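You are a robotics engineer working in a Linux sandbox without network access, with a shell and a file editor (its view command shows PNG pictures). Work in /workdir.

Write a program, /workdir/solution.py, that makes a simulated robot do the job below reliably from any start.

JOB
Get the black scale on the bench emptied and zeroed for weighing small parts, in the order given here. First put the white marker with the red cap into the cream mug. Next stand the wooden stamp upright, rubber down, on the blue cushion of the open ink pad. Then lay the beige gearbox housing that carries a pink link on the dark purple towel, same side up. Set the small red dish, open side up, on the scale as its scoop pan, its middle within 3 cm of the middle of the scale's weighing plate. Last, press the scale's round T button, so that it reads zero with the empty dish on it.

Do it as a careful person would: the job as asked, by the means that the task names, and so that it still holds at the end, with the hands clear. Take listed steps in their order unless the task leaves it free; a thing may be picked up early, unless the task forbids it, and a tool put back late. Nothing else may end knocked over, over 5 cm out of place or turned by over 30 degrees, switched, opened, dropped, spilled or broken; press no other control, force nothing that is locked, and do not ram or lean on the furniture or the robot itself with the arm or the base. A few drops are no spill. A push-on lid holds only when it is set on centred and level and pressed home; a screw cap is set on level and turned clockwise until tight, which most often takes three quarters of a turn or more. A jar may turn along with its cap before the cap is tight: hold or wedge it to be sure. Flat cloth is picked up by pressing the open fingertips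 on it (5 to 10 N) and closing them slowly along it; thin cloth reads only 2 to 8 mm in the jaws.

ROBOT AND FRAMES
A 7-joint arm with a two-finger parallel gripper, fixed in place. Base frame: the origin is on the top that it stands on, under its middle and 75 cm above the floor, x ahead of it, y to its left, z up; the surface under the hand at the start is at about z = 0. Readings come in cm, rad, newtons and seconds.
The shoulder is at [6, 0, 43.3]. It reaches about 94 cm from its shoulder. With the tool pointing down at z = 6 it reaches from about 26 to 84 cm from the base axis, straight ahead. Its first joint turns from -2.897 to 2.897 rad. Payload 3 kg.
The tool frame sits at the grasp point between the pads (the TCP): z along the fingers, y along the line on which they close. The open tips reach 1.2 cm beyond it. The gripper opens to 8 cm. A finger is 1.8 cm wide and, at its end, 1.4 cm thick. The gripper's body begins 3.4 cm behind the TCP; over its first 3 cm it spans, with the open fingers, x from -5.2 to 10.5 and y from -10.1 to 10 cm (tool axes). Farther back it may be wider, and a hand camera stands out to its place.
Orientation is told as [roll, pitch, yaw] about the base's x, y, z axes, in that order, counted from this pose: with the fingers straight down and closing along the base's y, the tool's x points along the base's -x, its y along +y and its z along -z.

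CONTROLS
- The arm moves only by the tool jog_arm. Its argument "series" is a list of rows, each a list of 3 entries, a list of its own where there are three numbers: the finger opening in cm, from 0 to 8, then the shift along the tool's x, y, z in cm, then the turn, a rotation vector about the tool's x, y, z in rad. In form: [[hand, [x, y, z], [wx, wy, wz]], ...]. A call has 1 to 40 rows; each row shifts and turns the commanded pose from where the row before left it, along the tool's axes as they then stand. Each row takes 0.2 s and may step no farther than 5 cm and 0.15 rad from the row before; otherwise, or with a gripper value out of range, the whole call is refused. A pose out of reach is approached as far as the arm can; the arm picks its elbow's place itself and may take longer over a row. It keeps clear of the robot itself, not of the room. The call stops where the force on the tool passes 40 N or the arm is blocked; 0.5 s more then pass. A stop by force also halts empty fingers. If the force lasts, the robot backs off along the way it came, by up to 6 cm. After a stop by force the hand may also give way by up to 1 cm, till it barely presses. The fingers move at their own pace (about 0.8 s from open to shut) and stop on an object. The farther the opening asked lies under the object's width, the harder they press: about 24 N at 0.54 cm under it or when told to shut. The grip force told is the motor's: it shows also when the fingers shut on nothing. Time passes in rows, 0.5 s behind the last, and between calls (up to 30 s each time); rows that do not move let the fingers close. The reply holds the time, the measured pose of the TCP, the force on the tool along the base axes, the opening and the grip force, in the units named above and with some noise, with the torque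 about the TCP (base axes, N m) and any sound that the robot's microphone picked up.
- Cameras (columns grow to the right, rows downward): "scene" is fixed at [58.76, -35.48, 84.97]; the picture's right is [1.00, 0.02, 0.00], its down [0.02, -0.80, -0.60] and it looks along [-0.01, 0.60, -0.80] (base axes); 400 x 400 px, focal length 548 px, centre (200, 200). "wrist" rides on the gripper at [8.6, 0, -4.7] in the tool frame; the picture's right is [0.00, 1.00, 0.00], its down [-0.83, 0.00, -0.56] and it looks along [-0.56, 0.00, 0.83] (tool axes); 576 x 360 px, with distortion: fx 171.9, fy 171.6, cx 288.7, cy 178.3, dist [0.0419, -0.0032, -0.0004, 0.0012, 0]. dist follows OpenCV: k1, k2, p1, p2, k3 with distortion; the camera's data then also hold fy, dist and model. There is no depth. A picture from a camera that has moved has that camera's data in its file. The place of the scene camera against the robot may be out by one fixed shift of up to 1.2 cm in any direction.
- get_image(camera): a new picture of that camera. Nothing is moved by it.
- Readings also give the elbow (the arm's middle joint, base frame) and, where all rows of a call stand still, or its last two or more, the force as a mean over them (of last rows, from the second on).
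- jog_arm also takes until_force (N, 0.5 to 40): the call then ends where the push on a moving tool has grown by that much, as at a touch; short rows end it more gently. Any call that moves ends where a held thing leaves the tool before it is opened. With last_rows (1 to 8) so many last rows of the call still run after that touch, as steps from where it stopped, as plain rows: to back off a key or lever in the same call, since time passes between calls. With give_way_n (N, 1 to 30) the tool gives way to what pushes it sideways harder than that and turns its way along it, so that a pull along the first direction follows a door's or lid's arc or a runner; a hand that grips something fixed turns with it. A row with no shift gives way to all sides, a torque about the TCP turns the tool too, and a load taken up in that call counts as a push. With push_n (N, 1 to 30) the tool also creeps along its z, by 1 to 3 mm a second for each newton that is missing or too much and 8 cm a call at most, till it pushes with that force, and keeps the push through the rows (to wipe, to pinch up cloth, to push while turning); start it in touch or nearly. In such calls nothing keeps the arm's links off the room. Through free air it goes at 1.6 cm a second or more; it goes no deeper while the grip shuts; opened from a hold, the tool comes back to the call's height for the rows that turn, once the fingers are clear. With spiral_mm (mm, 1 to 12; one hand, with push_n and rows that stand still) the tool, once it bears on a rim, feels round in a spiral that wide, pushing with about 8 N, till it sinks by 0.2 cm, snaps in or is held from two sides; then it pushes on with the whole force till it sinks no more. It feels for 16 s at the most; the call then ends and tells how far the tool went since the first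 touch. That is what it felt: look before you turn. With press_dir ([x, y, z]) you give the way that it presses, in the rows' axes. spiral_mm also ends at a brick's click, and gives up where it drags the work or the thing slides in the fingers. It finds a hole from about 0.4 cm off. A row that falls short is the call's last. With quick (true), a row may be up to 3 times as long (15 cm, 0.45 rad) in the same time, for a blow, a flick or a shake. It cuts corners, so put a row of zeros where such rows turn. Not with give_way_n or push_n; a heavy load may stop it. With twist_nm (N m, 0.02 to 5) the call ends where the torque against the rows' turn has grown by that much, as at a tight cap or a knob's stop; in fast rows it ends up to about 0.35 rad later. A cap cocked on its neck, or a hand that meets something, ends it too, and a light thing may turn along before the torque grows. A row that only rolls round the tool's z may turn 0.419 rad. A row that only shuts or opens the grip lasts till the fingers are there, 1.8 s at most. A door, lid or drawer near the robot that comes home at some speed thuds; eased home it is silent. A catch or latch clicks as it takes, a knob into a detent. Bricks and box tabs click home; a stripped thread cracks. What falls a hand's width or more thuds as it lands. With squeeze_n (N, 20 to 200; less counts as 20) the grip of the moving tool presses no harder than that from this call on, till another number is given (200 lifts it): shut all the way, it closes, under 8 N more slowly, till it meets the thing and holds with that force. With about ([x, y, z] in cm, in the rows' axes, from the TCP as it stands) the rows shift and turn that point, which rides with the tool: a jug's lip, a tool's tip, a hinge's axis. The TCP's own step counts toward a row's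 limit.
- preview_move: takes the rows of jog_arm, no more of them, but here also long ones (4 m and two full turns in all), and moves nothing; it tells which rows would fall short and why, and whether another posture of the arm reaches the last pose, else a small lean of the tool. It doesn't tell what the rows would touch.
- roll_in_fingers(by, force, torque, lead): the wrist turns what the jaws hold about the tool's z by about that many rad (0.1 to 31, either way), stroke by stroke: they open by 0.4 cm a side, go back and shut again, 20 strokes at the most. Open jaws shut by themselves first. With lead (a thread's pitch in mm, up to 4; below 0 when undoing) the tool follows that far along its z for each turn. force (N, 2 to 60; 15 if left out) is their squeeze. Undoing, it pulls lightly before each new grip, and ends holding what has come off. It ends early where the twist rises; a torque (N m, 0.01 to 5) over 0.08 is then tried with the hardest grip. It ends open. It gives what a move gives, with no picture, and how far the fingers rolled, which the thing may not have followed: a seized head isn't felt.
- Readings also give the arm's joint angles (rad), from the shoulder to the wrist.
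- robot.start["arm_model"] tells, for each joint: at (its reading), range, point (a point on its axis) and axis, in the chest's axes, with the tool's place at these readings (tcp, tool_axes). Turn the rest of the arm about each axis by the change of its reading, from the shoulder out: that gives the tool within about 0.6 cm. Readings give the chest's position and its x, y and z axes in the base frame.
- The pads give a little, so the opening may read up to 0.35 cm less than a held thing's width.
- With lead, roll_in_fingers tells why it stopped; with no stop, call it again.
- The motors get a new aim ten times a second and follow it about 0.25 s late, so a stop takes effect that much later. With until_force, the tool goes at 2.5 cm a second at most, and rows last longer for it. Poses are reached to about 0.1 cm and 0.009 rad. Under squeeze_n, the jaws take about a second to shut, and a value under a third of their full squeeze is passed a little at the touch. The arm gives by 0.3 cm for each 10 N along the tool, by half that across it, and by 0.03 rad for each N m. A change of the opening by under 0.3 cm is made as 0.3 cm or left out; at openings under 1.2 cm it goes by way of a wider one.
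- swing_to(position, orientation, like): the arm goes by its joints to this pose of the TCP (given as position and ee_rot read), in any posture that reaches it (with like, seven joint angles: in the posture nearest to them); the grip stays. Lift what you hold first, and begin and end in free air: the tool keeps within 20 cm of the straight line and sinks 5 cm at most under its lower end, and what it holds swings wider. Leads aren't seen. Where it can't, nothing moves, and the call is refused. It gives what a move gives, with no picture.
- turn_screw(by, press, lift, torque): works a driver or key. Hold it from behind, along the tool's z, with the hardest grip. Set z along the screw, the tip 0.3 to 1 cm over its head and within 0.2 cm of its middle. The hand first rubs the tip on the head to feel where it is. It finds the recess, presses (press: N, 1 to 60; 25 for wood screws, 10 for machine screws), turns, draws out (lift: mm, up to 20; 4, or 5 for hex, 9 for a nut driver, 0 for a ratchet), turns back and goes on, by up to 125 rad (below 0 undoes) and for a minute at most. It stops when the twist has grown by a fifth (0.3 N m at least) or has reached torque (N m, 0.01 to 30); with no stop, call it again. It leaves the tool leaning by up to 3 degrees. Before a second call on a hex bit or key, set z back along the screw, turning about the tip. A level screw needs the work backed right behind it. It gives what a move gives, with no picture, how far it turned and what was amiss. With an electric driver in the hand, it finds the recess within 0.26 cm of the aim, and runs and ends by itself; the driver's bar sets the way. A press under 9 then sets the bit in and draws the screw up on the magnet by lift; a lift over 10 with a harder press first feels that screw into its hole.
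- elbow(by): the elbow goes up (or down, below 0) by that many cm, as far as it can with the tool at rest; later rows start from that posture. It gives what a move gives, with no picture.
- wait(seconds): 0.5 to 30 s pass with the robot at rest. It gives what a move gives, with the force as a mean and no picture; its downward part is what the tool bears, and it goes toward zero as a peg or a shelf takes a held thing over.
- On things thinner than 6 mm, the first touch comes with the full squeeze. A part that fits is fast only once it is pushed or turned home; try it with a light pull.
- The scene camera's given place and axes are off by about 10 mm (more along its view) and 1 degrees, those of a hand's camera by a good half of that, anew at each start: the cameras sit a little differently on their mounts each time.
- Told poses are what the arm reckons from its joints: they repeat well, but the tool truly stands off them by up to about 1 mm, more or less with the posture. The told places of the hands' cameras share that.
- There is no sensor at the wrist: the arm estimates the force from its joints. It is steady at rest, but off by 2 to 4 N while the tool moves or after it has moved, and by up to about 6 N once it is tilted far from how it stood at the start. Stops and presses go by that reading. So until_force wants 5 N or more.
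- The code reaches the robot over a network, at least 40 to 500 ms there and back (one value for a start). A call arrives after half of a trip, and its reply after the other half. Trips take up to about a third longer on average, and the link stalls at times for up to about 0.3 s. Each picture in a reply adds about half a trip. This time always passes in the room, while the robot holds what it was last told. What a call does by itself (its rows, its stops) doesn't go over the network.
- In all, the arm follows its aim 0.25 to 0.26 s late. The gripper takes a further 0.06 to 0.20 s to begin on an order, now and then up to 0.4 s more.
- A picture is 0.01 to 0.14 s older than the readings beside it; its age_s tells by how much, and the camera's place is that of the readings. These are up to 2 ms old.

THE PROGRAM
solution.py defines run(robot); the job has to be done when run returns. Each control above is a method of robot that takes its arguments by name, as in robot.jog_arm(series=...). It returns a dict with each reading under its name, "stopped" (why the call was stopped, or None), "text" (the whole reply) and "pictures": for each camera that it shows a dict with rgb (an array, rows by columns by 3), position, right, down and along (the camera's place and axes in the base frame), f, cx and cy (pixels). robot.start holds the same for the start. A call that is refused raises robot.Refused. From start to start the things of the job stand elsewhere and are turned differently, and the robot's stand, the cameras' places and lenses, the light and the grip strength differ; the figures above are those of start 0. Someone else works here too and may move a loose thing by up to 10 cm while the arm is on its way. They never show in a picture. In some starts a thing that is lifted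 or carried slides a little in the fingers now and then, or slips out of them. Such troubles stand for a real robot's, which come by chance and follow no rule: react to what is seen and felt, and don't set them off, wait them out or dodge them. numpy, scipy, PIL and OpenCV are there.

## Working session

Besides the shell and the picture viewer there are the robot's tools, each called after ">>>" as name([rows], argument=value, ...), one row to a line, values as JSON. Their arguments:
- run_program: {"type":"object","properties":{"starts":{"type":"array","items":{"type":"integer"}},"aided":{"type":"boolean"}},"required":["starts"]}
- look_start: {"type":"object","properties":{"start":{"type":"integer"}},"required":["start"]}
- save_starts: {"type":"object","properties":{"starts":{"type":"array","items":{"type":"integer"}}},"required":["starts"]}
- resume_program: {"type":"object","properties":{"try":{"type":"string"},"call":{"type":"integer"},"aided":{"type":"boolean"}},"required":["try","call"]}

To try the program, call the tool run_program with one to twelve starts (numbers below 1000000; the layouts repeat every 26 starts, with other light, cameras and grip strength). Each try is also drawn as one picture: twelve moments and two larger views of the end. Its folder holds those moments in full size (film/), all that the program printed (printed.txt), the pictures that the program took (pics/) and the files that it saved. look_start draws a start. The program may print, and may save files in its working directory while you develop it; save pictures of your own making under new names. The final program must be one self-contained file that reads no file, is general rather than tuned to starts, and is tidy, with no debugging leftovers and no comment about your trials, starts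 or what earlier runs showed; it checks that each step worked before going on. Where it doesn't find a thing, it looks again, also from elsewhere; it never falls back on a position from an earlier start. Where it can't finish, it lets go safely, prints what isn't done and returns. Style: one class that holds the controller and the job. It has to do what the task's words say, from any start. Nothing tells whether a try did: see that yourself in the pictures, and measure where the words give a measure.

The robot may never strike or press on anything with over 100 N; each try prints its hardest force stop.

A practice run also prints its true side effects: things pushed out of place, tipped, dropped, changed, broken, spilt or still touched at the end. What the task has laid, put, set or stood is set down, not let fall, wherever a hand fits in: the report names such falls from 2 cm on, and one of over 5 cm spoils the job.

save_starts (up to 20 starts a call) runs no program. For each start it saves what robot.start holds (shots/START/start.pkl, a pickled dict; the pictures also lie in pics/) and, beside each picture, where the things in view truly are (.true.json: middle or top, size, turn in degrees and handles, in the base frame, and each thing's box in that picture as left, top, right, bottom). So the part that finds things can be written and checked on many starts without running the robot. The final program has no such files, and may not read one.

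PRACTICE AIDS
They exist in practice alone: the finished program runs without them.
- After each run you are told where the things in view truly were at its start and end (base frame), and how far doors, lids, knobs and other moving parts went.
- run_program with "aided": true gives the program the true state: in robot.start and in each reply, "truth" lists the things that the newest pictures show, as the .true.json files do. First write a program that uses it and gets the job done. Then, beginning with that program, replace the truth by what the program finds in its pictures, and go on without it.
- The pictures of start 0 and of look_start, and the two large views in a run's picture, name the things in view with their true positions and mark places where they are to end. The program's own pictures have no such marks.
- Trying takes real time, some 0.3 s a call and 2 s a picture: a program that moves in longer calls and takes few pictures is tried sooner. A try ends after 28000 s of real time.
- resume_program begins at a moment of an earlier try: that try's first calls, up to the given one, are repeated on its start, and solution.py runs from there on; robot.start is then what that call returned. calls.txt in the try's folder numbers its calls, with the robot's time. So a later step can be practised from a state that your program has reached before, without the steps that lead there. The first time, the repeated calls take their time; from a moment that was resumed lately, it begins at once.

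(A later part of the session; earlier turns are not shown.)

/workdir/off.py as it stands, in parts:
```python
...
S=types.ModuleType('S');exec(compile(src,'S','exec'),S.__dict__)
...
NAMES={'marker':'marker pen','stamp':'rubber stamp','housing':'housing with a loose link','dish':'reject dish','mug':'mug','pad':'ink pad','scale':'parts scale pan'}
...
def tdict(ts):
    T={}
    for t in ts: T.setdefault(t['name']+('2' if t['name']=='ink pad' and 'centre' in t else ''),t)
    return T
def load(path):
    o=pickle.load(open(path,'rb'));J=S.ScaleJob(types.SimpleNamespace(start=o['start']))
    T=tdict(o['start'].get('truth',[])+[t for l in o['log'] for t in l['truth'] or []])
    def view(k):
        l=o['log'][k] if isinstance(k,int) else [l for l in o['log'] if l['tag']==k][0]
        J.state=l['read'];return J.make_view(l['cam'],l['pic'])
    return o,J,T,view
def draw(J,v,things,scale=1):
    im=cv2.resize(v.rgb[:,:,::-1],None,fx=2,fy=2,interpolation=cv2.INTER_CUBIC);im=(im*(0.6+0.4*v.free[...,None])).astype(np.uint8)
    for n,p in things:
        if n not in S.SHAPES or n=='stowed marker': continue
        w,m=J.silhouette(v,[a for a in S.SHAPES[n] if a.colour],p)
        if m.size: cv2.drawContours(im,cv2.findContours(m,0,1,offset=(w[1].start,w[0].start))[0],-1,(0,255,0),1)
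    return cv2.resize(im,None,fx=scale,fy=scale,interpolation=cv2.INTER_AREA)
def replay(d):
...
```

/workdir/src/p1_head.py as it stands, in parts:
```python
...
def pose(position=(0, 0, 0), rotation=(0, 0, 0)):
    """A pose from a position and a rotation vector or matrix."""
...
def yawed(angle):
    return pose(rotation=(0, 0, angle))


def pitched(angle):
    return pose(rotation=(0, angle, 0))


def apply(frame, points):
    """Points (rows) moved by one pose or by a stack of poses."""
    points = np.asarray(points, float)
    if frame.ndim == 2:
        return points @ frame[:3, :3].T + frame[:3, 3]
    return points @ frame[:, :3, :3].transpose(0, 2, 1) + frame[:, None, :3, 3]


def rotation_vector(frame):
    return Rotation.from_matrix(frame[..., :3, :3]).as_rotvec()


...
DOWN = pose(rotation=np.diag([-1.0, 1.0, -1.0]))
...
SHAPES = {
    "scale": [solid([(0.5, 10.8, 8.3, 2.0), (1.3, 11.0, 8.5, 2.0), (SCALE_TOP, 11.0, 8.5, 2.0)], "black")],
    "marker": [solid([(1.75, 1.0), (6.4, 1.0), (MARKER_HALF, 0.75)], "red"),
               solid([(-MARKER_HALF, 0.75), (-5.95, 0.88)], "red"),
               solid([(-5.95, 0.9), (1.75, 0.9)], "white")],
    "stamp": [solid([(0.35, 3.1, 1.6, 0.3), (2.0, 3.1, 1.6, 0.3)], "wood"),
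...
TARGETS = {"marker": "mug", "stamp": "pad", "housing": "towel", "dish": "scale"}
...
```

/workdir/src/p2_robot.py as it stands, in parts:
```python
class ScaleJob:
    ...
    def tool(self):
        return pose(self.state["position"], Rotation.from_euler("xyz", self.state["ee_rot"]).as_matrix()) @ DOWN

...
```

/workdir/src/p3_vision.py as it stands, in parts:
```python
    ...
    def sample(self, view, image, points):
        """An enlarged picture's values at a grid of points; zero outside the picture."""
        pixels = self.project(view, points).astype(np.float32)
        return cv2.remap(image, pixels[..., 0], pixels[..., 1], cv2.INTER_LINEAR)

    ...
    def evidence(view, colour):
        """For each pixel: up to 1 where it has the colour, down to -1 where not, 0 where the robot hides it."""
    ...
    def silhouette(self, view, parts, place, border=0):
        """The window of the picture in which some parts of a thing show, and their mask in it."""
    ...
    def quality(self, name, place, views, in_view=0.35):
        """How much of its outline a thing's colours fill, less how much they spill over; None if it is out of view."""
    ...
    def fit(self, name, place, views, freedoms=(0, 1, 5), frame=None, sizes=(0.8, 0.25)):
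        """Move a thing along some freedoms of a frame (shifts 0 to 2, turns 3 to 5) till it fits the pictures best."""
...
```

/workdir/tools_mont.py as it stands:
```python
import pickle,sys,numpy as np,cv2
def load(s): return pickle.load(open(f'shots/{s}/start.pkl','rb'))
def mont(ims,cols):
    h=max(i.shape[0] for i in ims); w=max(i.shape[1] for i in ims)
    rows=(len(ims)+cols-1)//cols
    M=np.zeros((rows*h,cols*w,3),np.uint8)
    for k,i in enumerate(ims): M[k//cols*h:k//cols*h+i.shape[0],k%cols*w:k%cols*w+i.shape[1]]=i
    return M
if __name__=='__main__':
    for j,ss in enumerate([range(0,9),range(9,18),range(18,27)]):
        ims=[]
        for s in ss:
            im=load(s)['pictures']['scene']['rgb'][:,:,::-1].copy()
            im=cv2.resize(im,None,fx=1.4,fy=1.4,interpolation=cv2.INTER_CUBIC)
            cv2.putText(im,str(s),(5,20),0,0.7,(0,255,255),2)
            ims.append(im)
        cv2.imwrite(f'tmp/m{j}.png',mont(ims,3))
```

View /workdir/tmp/a.png

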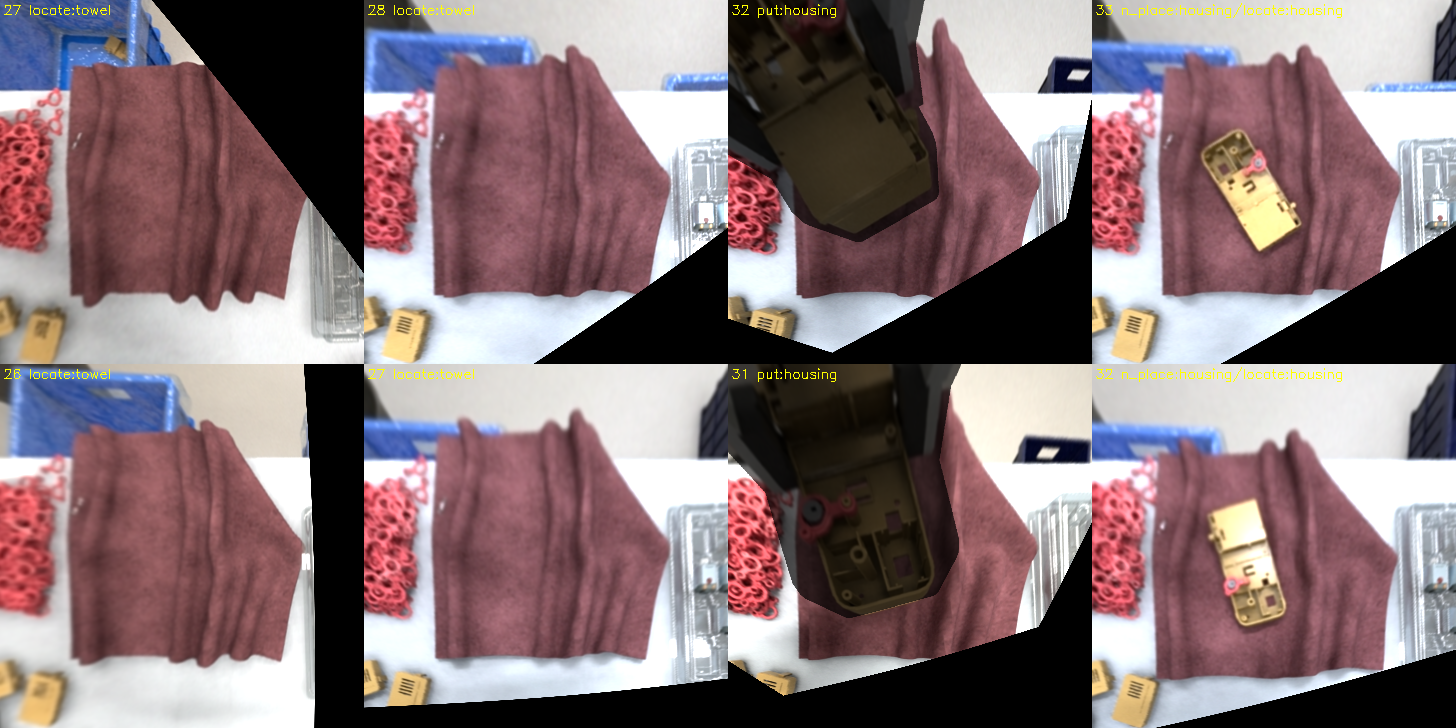

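```bash
cd /workdir; cat > /tmp/t10.py <<'E'
import sys; sys.path.insert(0,'/workdir')
from off import *
import collections
R=collections.defaultdict(list)
for d in sorted(glob.glob('runs/009_start*/out.pkl')+glob.glob('runs/010_start*/out.pkl')):
  o,J,view,truth=replay(d[:-8])
  for k,l in enumerate(o['log']):
    n=l['J']['held']
    if n and n!='marker' and l['truth'] and l['cam']=='wrist':
        T=tdict(l['truth'])
        if NAMES[n] not in T: continue
        v=view(k,hide=False);t=T[NAMES[n]];b=J.tool@np.linalg.inv(J.grasp.tool)
        mid={'stamp':(0,0,3.9),'housing':(0,0,1.1),'dish':(0,0,1.3)}[n]
        E=lambda b:((np.array(t['centre'])-S.apply(b,mid))@J.tool[:3,:3])[[0,2]]
        A=lambda p:np.degrees(S.rotation_vector(np.linalg.inv(J.tool)@p@np.linalg.inv(b)@J.tool)[1])
        p=J.fit(n,b,[v],(0,2,4),J.tool,sizes=(0.6,0.2))
        p1=J.fit(n,b,[v],(2,4),J.tool@S.pose(rotation=(np.linalg.inv(J.tool)@S.DOWN@S.yawed(0))[:3,:3]*0+np.eye(3)),sizes=(0.6,0.2))
        s='%s g%d tilt%s nom%s | %s a%.0f | %s a%.0f'%(d[7:-8],J.grasp.index,t.get('tilt'),E(b).round(1),E(p).round(1),A(p),E(p1).round(1),A(p1))
        R[n].append(s)
for n in R:
    print(n); L=R[n]
    for a in L[:22]: print(' ',a.replace('_start','/'))
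E
python3 /tmp/t10.py
```

```text
stamp
  9/0 g51 tilt0 nom[ 0. -0.] | [ 0.8 -0.7] a7 | [ 0.1 -0.3] a-2
  9/0 g51 tilt0 nom[-0.   0.1] | [ 0.4 -0.5] a9 | [-0.1 -0.2] a2
  9/10 g60 tilt0 nom[0.2 0. ] | [ 0.5 -0.5] a-2 | [ 0.3 -0.4] a-3
  9/10 g60 tilt4 nom[0.2 0.2] | [ 0.8 -0.8] a8 | [ 0.2 -0.3] a1
  9/4 g145 tilt0 nom[0.1 0.1] | [ 0.4 -0.2] a0 | [ 0.2 -0. ] a-2
  9/4 g145 tilt0 nom[-0.   0.1] | [ 0.5 -0.3] a0 | [ 0.1 -0. ] a-3
  9/6 g32 tilt0 nom[0.2 0. ] | [ 0.9 -1.2] a3 | [ 0.4 -0.9] a-5
  9/6 g32 tilt7 nom[0.  0.1] | [ 1.3 -1.5] a8 | [ 0.3 -0.8] a-7
  9/7 g102 tilt0 nom[ 0.2 -0.1] | [ 0.7 -1.5] a3 | [ 0.4 -1.3] a-4
  9/7 g102 tilt0 nom[ 0.2 -0.1] | [ 0.8 -1.4] a7 | [ 0.4 -1. ] a-4
  0/1 g1 tilt0 nom[ 0.1 -0. ] | [ 0.4 -0.4] a-1 | [ 0.3 -0.4] a-3
  0/1 g1 tilt1 nom[0.1 0. ] | [ 0.9 -0.8] a5 | [ 0.3 -0.4] a-5
  0/11 g237 tilt0 nom[-0.1 -0.1] | [ 0.4 -0.3] a2 | [-0.  -0.1] a-1
  0/11 g237 tilt0 nom[-0.1 -0.1] | [ 0.4 -0.4] a1 | [-0.  -0.2] a-2
  0/3 g215 tilt0 nom[-0.1 -0. ] | [-0.4  0.2] a-7 | [ 0.1 -0. ] a-4
  0/3 g215 tilt0 nom[-0.1  0.1] | [ 0. -0.] a-5 | [ 0.1 -0. ] a-5
  0/5 g42 tilt1 nom[0.4 0.9] | [ 0.7 -0.4] a9 | [ 0.3 -0.2] a2
  0/5 g42 tilt1 nom[0.4 1. ] | [ 0.8 -0.5] a10 | [ 0.3 -0.2] a3
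  0/8 g205 tilt0 nom[0.1 0. ] | [-0.3  0.2] a-5 | [ 0.2 -0. ] a-2
  0/9 g161 tilt0 nom[-0. -0.] | [ 0.9 -0.9] a8 | [ 0.1 -0.5] a-3
  0/9 g161 tilt8 nom[-0.   0.1] | [ 0.5 -0.5] a6 | [-0.  -0.1] a1
housing
  9/0 g1 tilt0 nom[ 0.2 -0. ] | [ 0.2 -0.6] a-4 | [ 0.2 -0.6] a-4
  9/0 g1 tilt0 nom[ 0.2 -0. ] | [ 0.2 -0.6] a-4 | [ 0.2 -0.6] a-3
  9/10 g1 tilt0 nom[ 0.1 -0. ] | [ 0.2 -0.5] a-3 | [ 0.1 -0.5] a-4
  9/10 g1 tilt1 nom[ 0.1 -0.1] | [ 0.3 -0.6] a-3 | [ 0.1 -0.6] a-4
  9/4 g0 tilt1 nom[ 0.  -0.1] | [-0.  -0.4] a3 | [ 0.  -0.4] a3
  9/4 g0 tilt1 nom[ 0.1 -0.1] | [-0.  -0.2] a4 | [ 0.1 -0.3] a3
  9/6 g1 tilt0 nom[ 0.1 -0.1] | [ 0.2 -0.7] a-4 | [ 0.1 -0.7] a-4
  9/6 g1 tilt0 nom[ 0.1 -0. ] | [ 0.3 -0.7] a-3 | [ 0.1 -0.7] a-4
  9/7 g1 tilt0 nom[ 0.2 -0. ] | [ 0.4 -1.2] a-4 | [ 0.2 -1.2] a-4
  9/7 g1 tilt1 nom[ 0.1 -0. ] | [ 0.3 -1.2] a-4 | [ 0.1 -1.2] a-4
  0/1 g1 tilt0 nom[ 0. -0.] | [-0.  -0.4] a-4 | [ 0.1 -0.4] a-3
  0/1 g1 tilt0 nom[ 0.1 -0.1] | [ 0.1 -0.4] a-3 | [ 0.1 -0.4] a-3
  0/11 g0 tilt1 nom[-0.1 -0.2] | [-0.  -0.6] a1 | [-0.1 -0.6] a2
  0/11 g0 tilt2 nom[-0.1 -0.1] | [ 520.5 -444.3] a37 | [   -2.  -2607.2] a100
  0/3 g0 tilt2 nom[-0.1 -0.1] | [-0.1 -0.3] a3 | [-0.2 -0.3] a3
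  0/3 g0 tilt1 nom[-0.  -0.1] | [-0.  -0.3] a3 | [-0.1 -0.3] a3
  0/5 g0 tilt0 nom[-0.1 -0. ] | [-0.2 -0.1] a5 | [-0.2 -0.2] a4
  0/5 g0 tilt0 nom[-0.1 -0. ] | [-0.1 -0.2] a5 | [-0.2 -0.2] a5
  0/9 g1 tilt0 nom[ 0.3 -0. ] | [ 0.3 -0.8] a-4 | [ 0.4 -0.8] a-3
  0/9 g1 tilt5 nom[0.2 0.2] | [ 0.2 -0.8] a-8 | [ 0.3 -0.8] a-8
dish
  9/0 g0 tilt0 nom[0.2 0.1] | [ 0.4 -0.1] a0 | [ 0.2 -0.1] a0
  9/0 g0 tilt0 nom[0.3 0.1] | [ 0.2 -0.1] a1 | [ 0.3 -0.2] a1
  9/10 g5 tilt0 nom[0.2 0. ] | [ 0.4 -0.1] a1 | [0.1 0.1] a2
  9/10 g5 tilt0 nom[0.2 0.1] | [0.2 0. ] a1 | [0.2 0. ] a1
  9/4 g15 tilt0 nom[ 0.3 -0.1] | [ 0.2 -0.1] a2 | [ 0.3 -0.1] a2
  9/4 g15 tilt0 nom[ 0.3 -0.1] | [0.2 0. ] a2 | [ 0.3 -0.1] a1
  9/6 g0 tilt0 nom[0.2 0.1] | [ 0.4 -0.3] a1 | [ 0.2 -0.2] a1
  9/6 g0 tilt1 nom[0.3 0. ] | [ 0.4 -0.3] a1 | [ 0.3 -0.3] a1
  9/7 g0 tilt0 nom[0.2 0. ] | [ 0.4 -0.7] a1 | [ 0.2 -0.6] a0
  9/7 g0 tilt0 nom[ 0.3 -0.1] | [ 0.5 -0.8] a0 | [ 0.3 -0.6] a1
  0/1 g5 tilt0 nom[0.1 0.1] | [0.3 0. ] a1 | [0.1 0.1] a0
  0/1 g5 tilt0 nom[0.1 0.1] | [0.2 0.1] a1 | [0.1 0.2] a0
  0/11 g0 tilt0 nom[ 0.1 -0. ] | [ 0.2 -0.2] a-0 | [ 0.1 -0.2] a-0
  0/11 g0 tilt1 nom[0.1 0. ] | [ 0.  -0.1] a0 | [ 0.1 -0.2] a0
  0/3 g0 tilt0 nom[0.2 0.1] | [ 0.3 -0.1] a1 | [ 0.2 -0. ] a1
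  0/3 g0 tilt0 nom[0.2 0.1] | [ 0.2 -0. ] a1 | [ 0.2 -0.1] a0
  0/5 g5 tilt0 nom[0.2 0.1] | [0.3 0.1] a0 | [0.2 0.1] a0
  0/5 g5 tilt0 nom[0.2 0.1] | [0.1 0.2] a1 | [0.2 0.1] a1
  0/9 g0 tilt0 nom[0.2 0. ] | [ 0.3 -0.3] a0 | [ 0.2 -0.3] a1
  0/9 g5 tilt0 nom[0.3 0.2] | [ 0.5 -0.1] a4 | [0.2 0.1] a6
  0/9 g5 tilt1 nom[0.4 0.1] | [ 0.3 -0.3] a1 | [ 0.4 -0.3] a1
```

```bash
cd /workdir; cat > /tmp/t4.py <<'E'
import sys; sys.path.insert(0,'/workdir')
from off import *
def line_score(J,v,place,mode):
    if mode==0: s=np.r_[np.arange(-6.6,-5.3,0.05),np.arange(0.95,2.95,0.05)]; w=np.where((s>1.95)|(s<-5.95),1.0,-1.0)
    else:
        s=np.r_[np.arange(-7.4,-5.3,0.05),np.arange(0.95,2.95,0.05),np.arange(5.8,7.6,0.05)]; w=np.where((np.abs(s)<6.7)&((s>1.95)|(s<-5.95)),1.0,-1.0)
    eye=S.apply(np.linalg.inv(place),v.pose[:3,3]); a=np.arctan2(eye[1],eye[0])+np.linspace(-0.8,0.8,5)
    pts=np.stack(np.broadcast_arrays(0.92*np.cos(a)[:,None],0.92*np.sin(a)[:,None],s),-1)
    e=J.sample(v,J.evidence(v,'red'),S.apply(place,pts))
    return 0.05*(np.median(e,0)>0.0)@w
ims=[]
for d in sorted(glob.glob('runs/009_start*/out.pkl')+glob.glob('runs/010_start*/out.pkl'))+['runs/007_start0/out.pkl']:
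  o,J,view,truth=replay(d[:-8])
  for k,l in enumerate(o['log']):
    n=l['J']['held']
    if n=='marker' and l['truth'] and l['cam']=='wrist' and ('007' not in d or k in (24,40,56,60,67,77,78)):
        T=tdict(l['truth'])
        if NAMES[n] not in T: continue
        v=view(k,hide=False);t=T[NAMES[n]];J.in_hand=np.linalg.inv(J.grasp.tool);b=J.tool@J.in_hand
        E=lambda b:((np.array(t['centre'])-b[:3,3])@J.tool[:3,:3])[[0,2]].round(1)
        grip=b@S.pose((0,0,J.grasp.tool[2,3]))
        f=lambda a,sh=0:grip@S.pitched(a)@S.pose((0,0,sh))@np.linalg.inv(grip)@b
        A=np.arange(-0.48,0.49,0.015)
        a=[max(A,key=lambda a:line_score(J,v,f(a),m)-p*abs(a)) for m,p in ((0,1.2),(1,1.2))]
        print(d[7:-8].replace('_start','/'),k,'g',J.grasp.index,E(b),*['| %.0f %s'%(np.degrees(x),E(f(x))) for x in a])
        if J.grasp.index==23 and len(ims)<6: ims.append(draw(J,v,[('marker',b)],0.6)[:,230:460])
cv2.imwrite('tmp/a.png',mont(ims,6))
E
python3 /tmp/t4.py
```

```text
9/0 15 g 54 [0.  0.1] | -2 [0.1 0. ] | -2 [0.1 0. ]
9/0 16 g 54 [-0.   0.2] | -1 [0.  0.1] | -3 [ 0.1 -0. ]
9/10 15 g 50 [0.1 0.1] | 0 [0.1 0.1] | 0 [0.1 0.1]
9/10 16 g 50 [0.1 0. ] | 2 [0.1 0.1] | 2 [0.1 0.1]
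9/10 17 g 50 [ 0.1 -0. ] | 0 [ 0.1 -0. ] | 1 [0.1 0. ]
9/4 15 g 23 [-0.1  0. ] | 0 [-0.1  0. ] | 3 [ 0.  -0.2]
9/4 16 g 23 [-0.1  0.5] | -3 [-0.2  0.8] | 7 [0.1 0. ]
9/4 17 g 23 [-0.1  0.6] | -1 [-0.1  0.6] | 7 [0.1 0.1]
9/6 15 g 23 [-0.1  0.1] | -2 [-0.1  0.2] | 3 [ 0.1 -0.2]
9/6 16 g 23 [-0.1 -0. ] | -1 [-0.1  0. ] | 3 [-0.  -0.2]
9/6 17 g 23 [-0.2  0.4] | 0 [-0.2  0.4] | 8 [ 0.1 -0.2]
9/6 18 g 23 [-0.2  0.3] | 0 [-0.2  0.3] | 8 [ 0.1 -0.2]
9/7 21 g 54 [0.3 0.1] | -1 [0.3 0. ] | -1 [0.3 0. ]
9/7 22 g 54 [0.1 0.2] | -1 [0.1 0.1] | -1 [0.1 0.1]
0/1 15 g 50 [0. 0.] | 3 [-0.   0.2] | 3 [-0.   0.2]
0/1 16 g 50 [0.1 0.1] | 2 [0.  0.2] | 2 [0.  0.2]
0/1 17 g 50 [0.1 0.1] | 3 [0.1 0.3] | 3 [0.1 0.3]
0/11 15 g 23 [-0.1 -0.2] | -6 [-0.2  0.3] | 11 [ 0.3 -1. ]
0/11 16 g 23 [-0.1 -0.1] | 0 [-0.1 -0.1] | 11 [ 0.3 -0.9]
0/11 17 g 23 [-0.1 -0.1] | -5 [-0.3  0.3] | 11 [ 0.3 -0.9]
0/3 15 g 55 [-0.1 -0. ] | -1 [-0.1 -0.1] | -1 [-0.1 -0.1]
0/3 16 g 55 [0. 0.] | -1 [ 0.  -0.1] | -1 [ 0.  -0.1]
0/5 15 g 50 [-0.   0.1] | 2 [-0.   0.2] | 2 [-0.   0.2]
0/5 16 g 50 [-0.   0.2] | 0 [-0.   0.2] | 0 [-0.   0.2]
0/5 17 g 50 [0.1 0.2] | 1 [0.  0.2] | 1 [0.  0.2]
0/8 27 g 54 [0.  0.1] | -1 [ 0.1 -0. ] | -1 [ 0.1 -0. ]
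0/8 28 g 54 [0. 0.] | -3 [ 0.1 -0.2] | -3 [ 0.1 -0.2]
0/9 15 g 54 [0.1 0. ] | -1 [ 0.1 -0.1] | -1 [ 0.1 -0.1]
0/9 16 g 54 [ 0.1 -0. ] | 0 [ 0.1 -0. ] | 0 [ 0.1 -0. ]
7/0 24 g 54 [-0.2  0.7] | -9 [0.1 0.1] | -9 [0.1 0.1]
7/0 40 g 54 [-0.4  0.8] | -12 [ 0. -0.] | -12 [ 0. -0.]
7/0 56 g 54 [-0.6  1.3] | -15 [0.  0.3] | -15 [0.  0.3]
7/0 60 g 54 [-0.8  1.6] | -19 [-0.   0.3] | -19 [-0.   0.3]
7/0 67 g 55 [ 0.2 -0. ] | -2 [ 0.2 -0.1] | -3 [ 0.2 -0.2]
7/0 77 g 39 [0.1 0. ] | -1 [ 0.1 -0. ] | -1 [ 0.1 -0. ]
7/0 78 g 39 [0.3 0.5] | -3 [0.3 0.3] | -3 [0.3 0.3]
```

View /workdir/tmp/a.png

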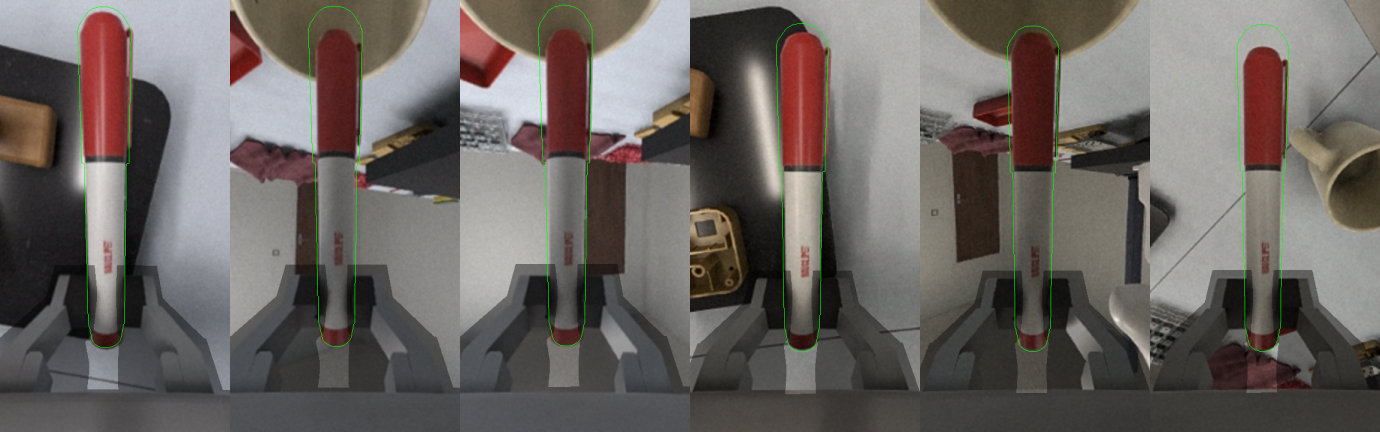

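```bash
cd /workdir; cat > /tmp/t11.py <<'E'
import sys; sys.path.insert(0,'/workdir')
from off import *
import collections
Q=collections.defaultdict(list)
for d in sorted(glob.glob('runs/009_start*/out.pkl')+glob.glob('runs/010_start*/out.pkl')):
  o,J,view,truth=replay(d[:-8]); last={}
  for k,l in enumerate(o['log']):
    T=tdict(l['truth'] or [])
    for n,N in NAMES.items():
        if N in T:
            c=np.array(T[N].get('centre',T[N].get('top')))
            if n in last and np.linalg.norm(c-last[n][0])>0.25 and l['J']['held']!=n and not last[n][1]: print(d[5:-8],k,l['tag'],n,last[n][0],c)
            last[n]=(c,l['J']['held']==n)
    if l['tag'].startswith('pick:') and '/' not in l['tag']:
        n=l['tag'][5:]
        if not l['J']['held']: v=view(k); Q[n].append(J.quality(n,J.things[n],[v]) or -1)
    if l['tag'].startswith('put:') and '/' not in l['tag']:
        n=S.TARGETS[l['tag'][4:]]; v=view(k); Q[n].append(J.quality(n,J.things[n],[v],0.02) or -1)
for n in Q: print(n,np.sort(Q[n]))
E
python3 /tmp/t11.py; cat t_vis.py | head -30; cat t_plan.py
```

```text
marker [0.72 0.77 0.77 0.79 0.8  0.8  0.8  0.8  0.82 0.82 0.82 0.83 0.83 0.83 0.84 0.84 0.85 0.85 0.85 0.86 0.86 0.87]
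mug [-1.   -1.   -1.   -1.   -1.    0.82  0.85  0.88  0.89  0.91  0.91  0.92  0.93  0.95  0.97  0.98  1.    1.  ]
stamp [0.81 0.82 0.82 0.85 0.87 0.87 0.88 0.9  0.9  0.91 0.92 0.92 0.92 0.93 0.93 0.94 0.94 0.94 0.94 0.95 0.95 0.95]
pad [0.93 0.98 0.98 0.99 0.99 1.   1.   1.   1.   1.  ]
housing [0.52 0.73 0.76 0.78 0.79 0.79 0.8  0.81 0.82 0.82 0.83 0.84 0.85 0.86 0.86 0.86 0.87 0.87 0.88 0.89]
towel [0.95 0.96 0.98 0.99 0.99 0.99 0.99 1.   1.   1.  ]
dish [0.81 0.83 0.86 0.87 0.88 0.88 0.88 0.89 0.89 0.89 0.89 0.91 0.91 0.91 0.92 0.92 0.93 0.93 0.94 0.95 0.96 0.97]
scale [0.72 0.75 0.76 0.76 0.8  0.81 0.82 0.83 0.85 0.86]
from off import *
E={}
for f in sorted(glob.glob('runs/005_start*/out.pkl')):
    o,J,T,view=load(f);t0=time.time()
    V=[view(k) for k in('s0','s1','s2','s3')];c=T['parts scale pan']['top']
    ok=J.calibrate(V,c)
    for n,vs in (('scale',V),('marker',V),('stamp',V),('housing',V),('pad',['pad']),('mug',['mug','mug2']),('dish',['dish'])):
        vs=[view(k) if isinstance(k,str) else k for k in vs];t=true_pose(T,n)
        r=J.search(n,vs,t[:3,3]+[2,-1,0],14,3)
        q,p=r[0];J.things[n]=p;e=err(n,p,t)
        p2=J.fit(n,p,vs,(0,1,2,5),sizes=(0.4,0.2)) if len(vs)>1 else p
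        E.setdefault(n,[]).append(np.r_[e,q,max([x[0] for x in r[1:] if S.gap(x[1],p)[0]>2]+[0]),err(n,p2,t)[:3]])
    print(ok,"%.1fs"%(time.time()-t0),end=" ")
for n,e in E.items():
    e=np.array(e);print(n,'x y z yaw q q2 | free z');print(e.T[[0,1,3,4,5,8]])
from off import *
import json
def world(s):
    st=pickle.load(open(f'shots/{s}/start.pkl','rb'));J=S.ScaleJob(types.SimpleNamespace(start=st))
    T=tdict([t for c in('scene','wrist') for t in json.load(open(f'shots/{s}/pics/000_{c}.true.json'))['things']])
    for n in NAMES: J.things[n]=true_pose(T,n)
    J.things['towel']=S.pose((*T['microfibre towel']['centre'][:2],0))
    return J,T
if __name__=='__main__':
  for s in map(int,sys.argv[2:]) if sys.argv[2:] else range(26):
    J,T=world(s);line='%2d'%s
    for n in ('marker','stamp','housing','dish'):
        if n in sys.argv[1]:
            t0=time.time();r=J.best_grasp(n,J.goals(n))
            if r is None: line+=' | %s NONE'%n
            else:
                g,G=r;a=J.things[n]@g.tool;b=G@g.tool
                pa,pb=J.to_polar(a),J.to_polar(b)
                tips=np.vstack([S.skin(p,0.5) for p in J.fingers(g.opening)])
                def cl(T,P): return min(S.distance(J.things[k],p,S.apply(T,P)).min() for k in J.things if k not in(n,'scale','pad') for p in S.SHAPES[k])
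                line+=' | %s #%d o%.1f cl%.1f/%.1f>%.1f r%.0f>%.0f lean%.0f>%.0f sp%.1f>%.1f %.0fs'%(n[:2],g.index,g.opening,cl(a,tips),cl(a,J.hand_points),cl(b,np.vstack([tips,J.hand_points])),pa[1],pb[1],np.degrees(np.hypot(*pa[4:])),np.degrees(np.hypot(*pb[4:])),pa[3],pb[3],time.time()-t0)
        del J.things[n]
        if n=='marker': J.things['stowed marker']=J.things['mug']
        if n=='stamp': J.things['stamp']=S.above(J.things['pad'],1.4)
    print(line,flush=True)
```

```bash
cd /workdir; cat > /tmp/t12.py <<'E'
import sys; sys.path.insert(0,'/workdir')
from off import *
L=[]
for d in sorted(glob.glob('runs/009_start*/out.pkl')+glob.glob('runs/010_start*/out.pkl')):
  o,J,view,truth=replay(d[:-8])
  for k,l in enumerate(o['log']):
    if l['tag'] in('pick:housing','put:housing'):
        v=view(k,hide=False); p=J.tool@J.in_hand if J.held else J.things['housing']
        q=J.quality('housing',p,[v]); w,m=J.silhouette(v,S.SHAPES['housing'],p); px=v.image[w][(m>0)&(v.free[w]>0)]
        r,g,b=px.T; val=px.max(1); ch=val-px.min(1); hue=np.degrees(np.arctan2(1.732*(g-b),2*r-g-b))
        e=((J.evidence(v,'beige')+1)*127).astype(np.uint8)
        L.append((q,d[5:-8],k,np.percentile(hue,[15,50,85]).round(),np.percentile(ch/(val+.02),[15,50]).round(2),np.percentile(ch,[15,50]).round(2),np.vstack([draw(J,v,[('housing',p)],0.3),cv2.resize(np.dstack([e]*3),None,fx=.3,fy=.3)])))
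L.sort(key=lambda x:x[0])
for x in L[:6]+L[-2:]: print('%.2f'%x[0],*x[1:6])
print(np.sort([x[3][1] for x in L]))
cv2.imwrite('tmp/a.png',mont([x[-1] for x in L[:4]],4))
E
python3 /tmp/t12.py
```

```text
0.01 010_start11 32 [51. 57. 60.] [0.33 0.38] [0.19 0.28]
0.52 010_start9 29 [38. 42. 44.] [0.26 0.39] [0.11 0.18]
0.64 010_start9 31 [-1. 38. 39.] [0.39 0.5 ] [0.19 0.26]
0.68 010_start9 30 [34. 38. 39.] [0.31 0.5 ] [0.07 0.19]
0.69 009_start7 37 [-5. 37. 39.] [0.35 0.45] [0.16 0.22]
0.70 009_start7 36 [17. 35. 37.] [0.09 0.48] [0.02 0.19]
0.88 009_start0 28 [33. 35. 37.] [0.29 0.45] [0.2  0.28]
0.89 010_start1 29 [33. 35. 36.] [0.31 0.44] [0.2  0.28]
[34. 35. 35. 35. 35. 35. 35. 35. 35. 36. 36. 36. 36. 36. 36. 36. 36. 36. 36. 36. 36. 36. 36. 37. 37. 37. 37. 38. 38. 38. 38. 38. 38. 38. 39. 39. 39. 41. 42. 57.]
```

View /workdir/tmp/a.png

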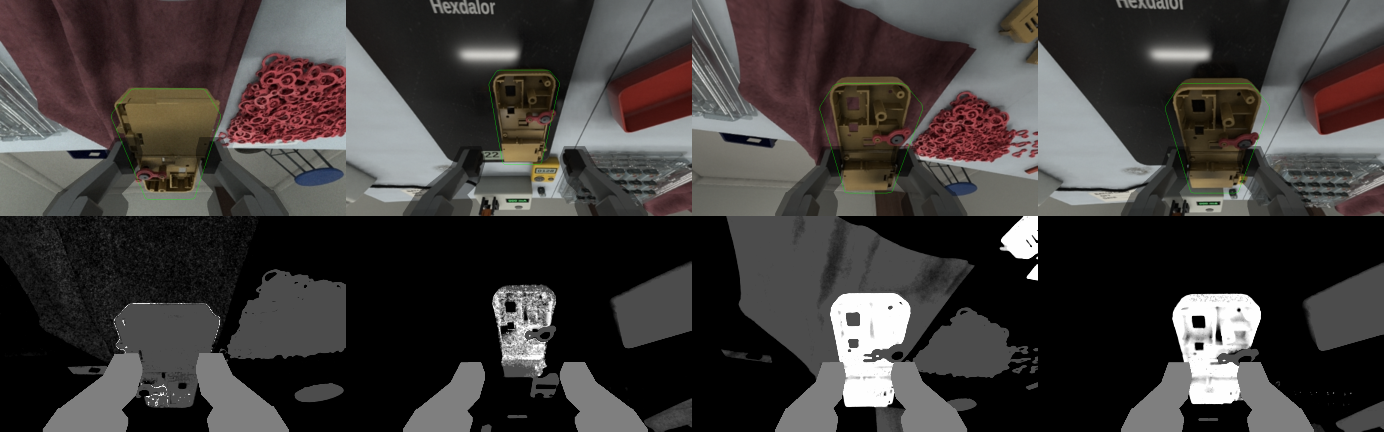

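```bash
cd /workdir; python3 - <<'E'
from off import *
for d in ('010_start11','010_start9','009_start7'):
  o=pickle.load(open(f'runs/{d}/out.pkl','rb'))
  print(d,' '.join('%d:%.0f/%.2f/%.2f'%(l['pic']['position'][2],g[1],g[0]/g[1],g[2]/g[1]) for l in o['log'] if l['cam']=='wrist' for g in [l['J']['bench_grey']['wrist']]))
E
```

```text
010_start11 24:171/0.94/1.01 27:174/0.94/1.02 21:185/0.94/1.02 30:177/0.94/1.01 24:178/0.94/1.01 27:159/0.94/1.02 23:177/0.94/1.01 29:180/0.94/1.02 23:188/0.94/1.01 23:179/0.94/1.02 23:187/0.94/1.02 14:162/0.94/1.02 13:178/0.94/1.01 17:184/0.93/1.02 23:182/0.94/1.02 25:167/0.94/1.02 32:187/0.94/1.02 24:170/0.94/1.02 21:175/0.94/1.02 19:168/0.94/1.02 22:178/0.94/1.02 25:181/0.94/1.02 26:177/0.94/1.02 24:139/0.98/0.95 24:142/0.98/0.95 20:189/0.94/1.02 11:143/0.95/1.01 11:145/0.94/1.02 14:107/1.14/1.01 24:141/0.98/0.94 25:139/0.97/0.99 24:166/0.94/1.02 25:168/0.94/1.02 20:161/0.94/1.02 9:143/0.94/1.01 9:143/0.94/1.01 13:175/0.93/1.02 24:175/0.94/1.02 27:189/0.94/1.02 20:188/0.94/1.02 20:170/0.94/1.02
010_start9 24:169/0.96/1.00 27:169/0.96/1.01 21:180/0.96/1.01 30:169/0.96/1.01 24:183/0.96/1.00 27:166/0.96/1.01 23:170/0.96/1.01 28:177/0.96/1.01 24:154/0.96/1.01 25:169/0.96/1.01 23:174/0.96/1.00 14:163/0.96/1.01 13:154/0.96/1.01 18:185/0.96/1.02 25:162/0.96/1.01 32:167/0.96/1.01 19:172/0.96/1.01 17:187/0.96/1.01 15:177/0.96/1.01 17:164/0.97/1.01 24:162/0.96/1.01 26:157/0.96/1.01 24:154/0.97/1.01 24:132/1.01/0.95 20:177/0.96/1.01 11:137/1.05/0.94 11:147/0.98/1.00 13:118/0.98/1.00 24:123/1.01/0.94 25:148/0.96/1.01 19:153/0.96/1.01 10:156/0.96/1.01 9:166/0.96/1.01 24:171/0.96/1.01 25:163/0.96/1.01 20:163/0.96/1.01 10:149/0.97/1.01 9:167/0.96/1.01 13:152/0.96/1.01 24:160/0.96/1.00 27:173/0.96/1.01 20:167/0.96/1.01 20:169/0.96/1.00
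009_start7 24:135/1.03/0.97 26:142/1.03/0.96 21:134/1.03/0.96 30:135/1.03/0.97 24:147/1.03/0.97 28:127/1.04/0.98 24:178/0.98/1.03 27:170/0.98/1.02 21:193/0.98/1.04 30:198/0.98/1.03 24:168/0.98/1.03 27:180/0.98/1.04 24:180/0.98/1.04 29:184/0.98/1.04 23:195/0.98/1.04 25:192/0.98/1.04 23:164/0.98/1.03 14:171/0.98/1.03 13:160/0.98/1.03 18:197/0.98/1.04 26:191/0.98/1.04 32:189/0.98/1.04 17:176/0.98/1.03 15:166/0.98/1.04 13:188/0.98/1.04 15:182/0.98/1.04 24:170/0.98/1.04 26:171/0.98/1.04 23:141/1.03/0.97 24:142/1.02/0.98 20:185/0.98/1.03 11:166/0.97/1.03 10:170/0.97/1.03 13:143/1.02/0.98 24:150/1.03/0.97 25:174/0.98/1.04 24:171/0.98/1.03 26:168/0.98/1.04 20:172/0.98/1.04 10:173/0.98/1.04 9:173/0.98/1.04 14:178/0.98/1.04 24:191/0.98/1.03 27:168/0.98/1.03 20:185/0.98/1.03 20:197/0.98/1.02
```

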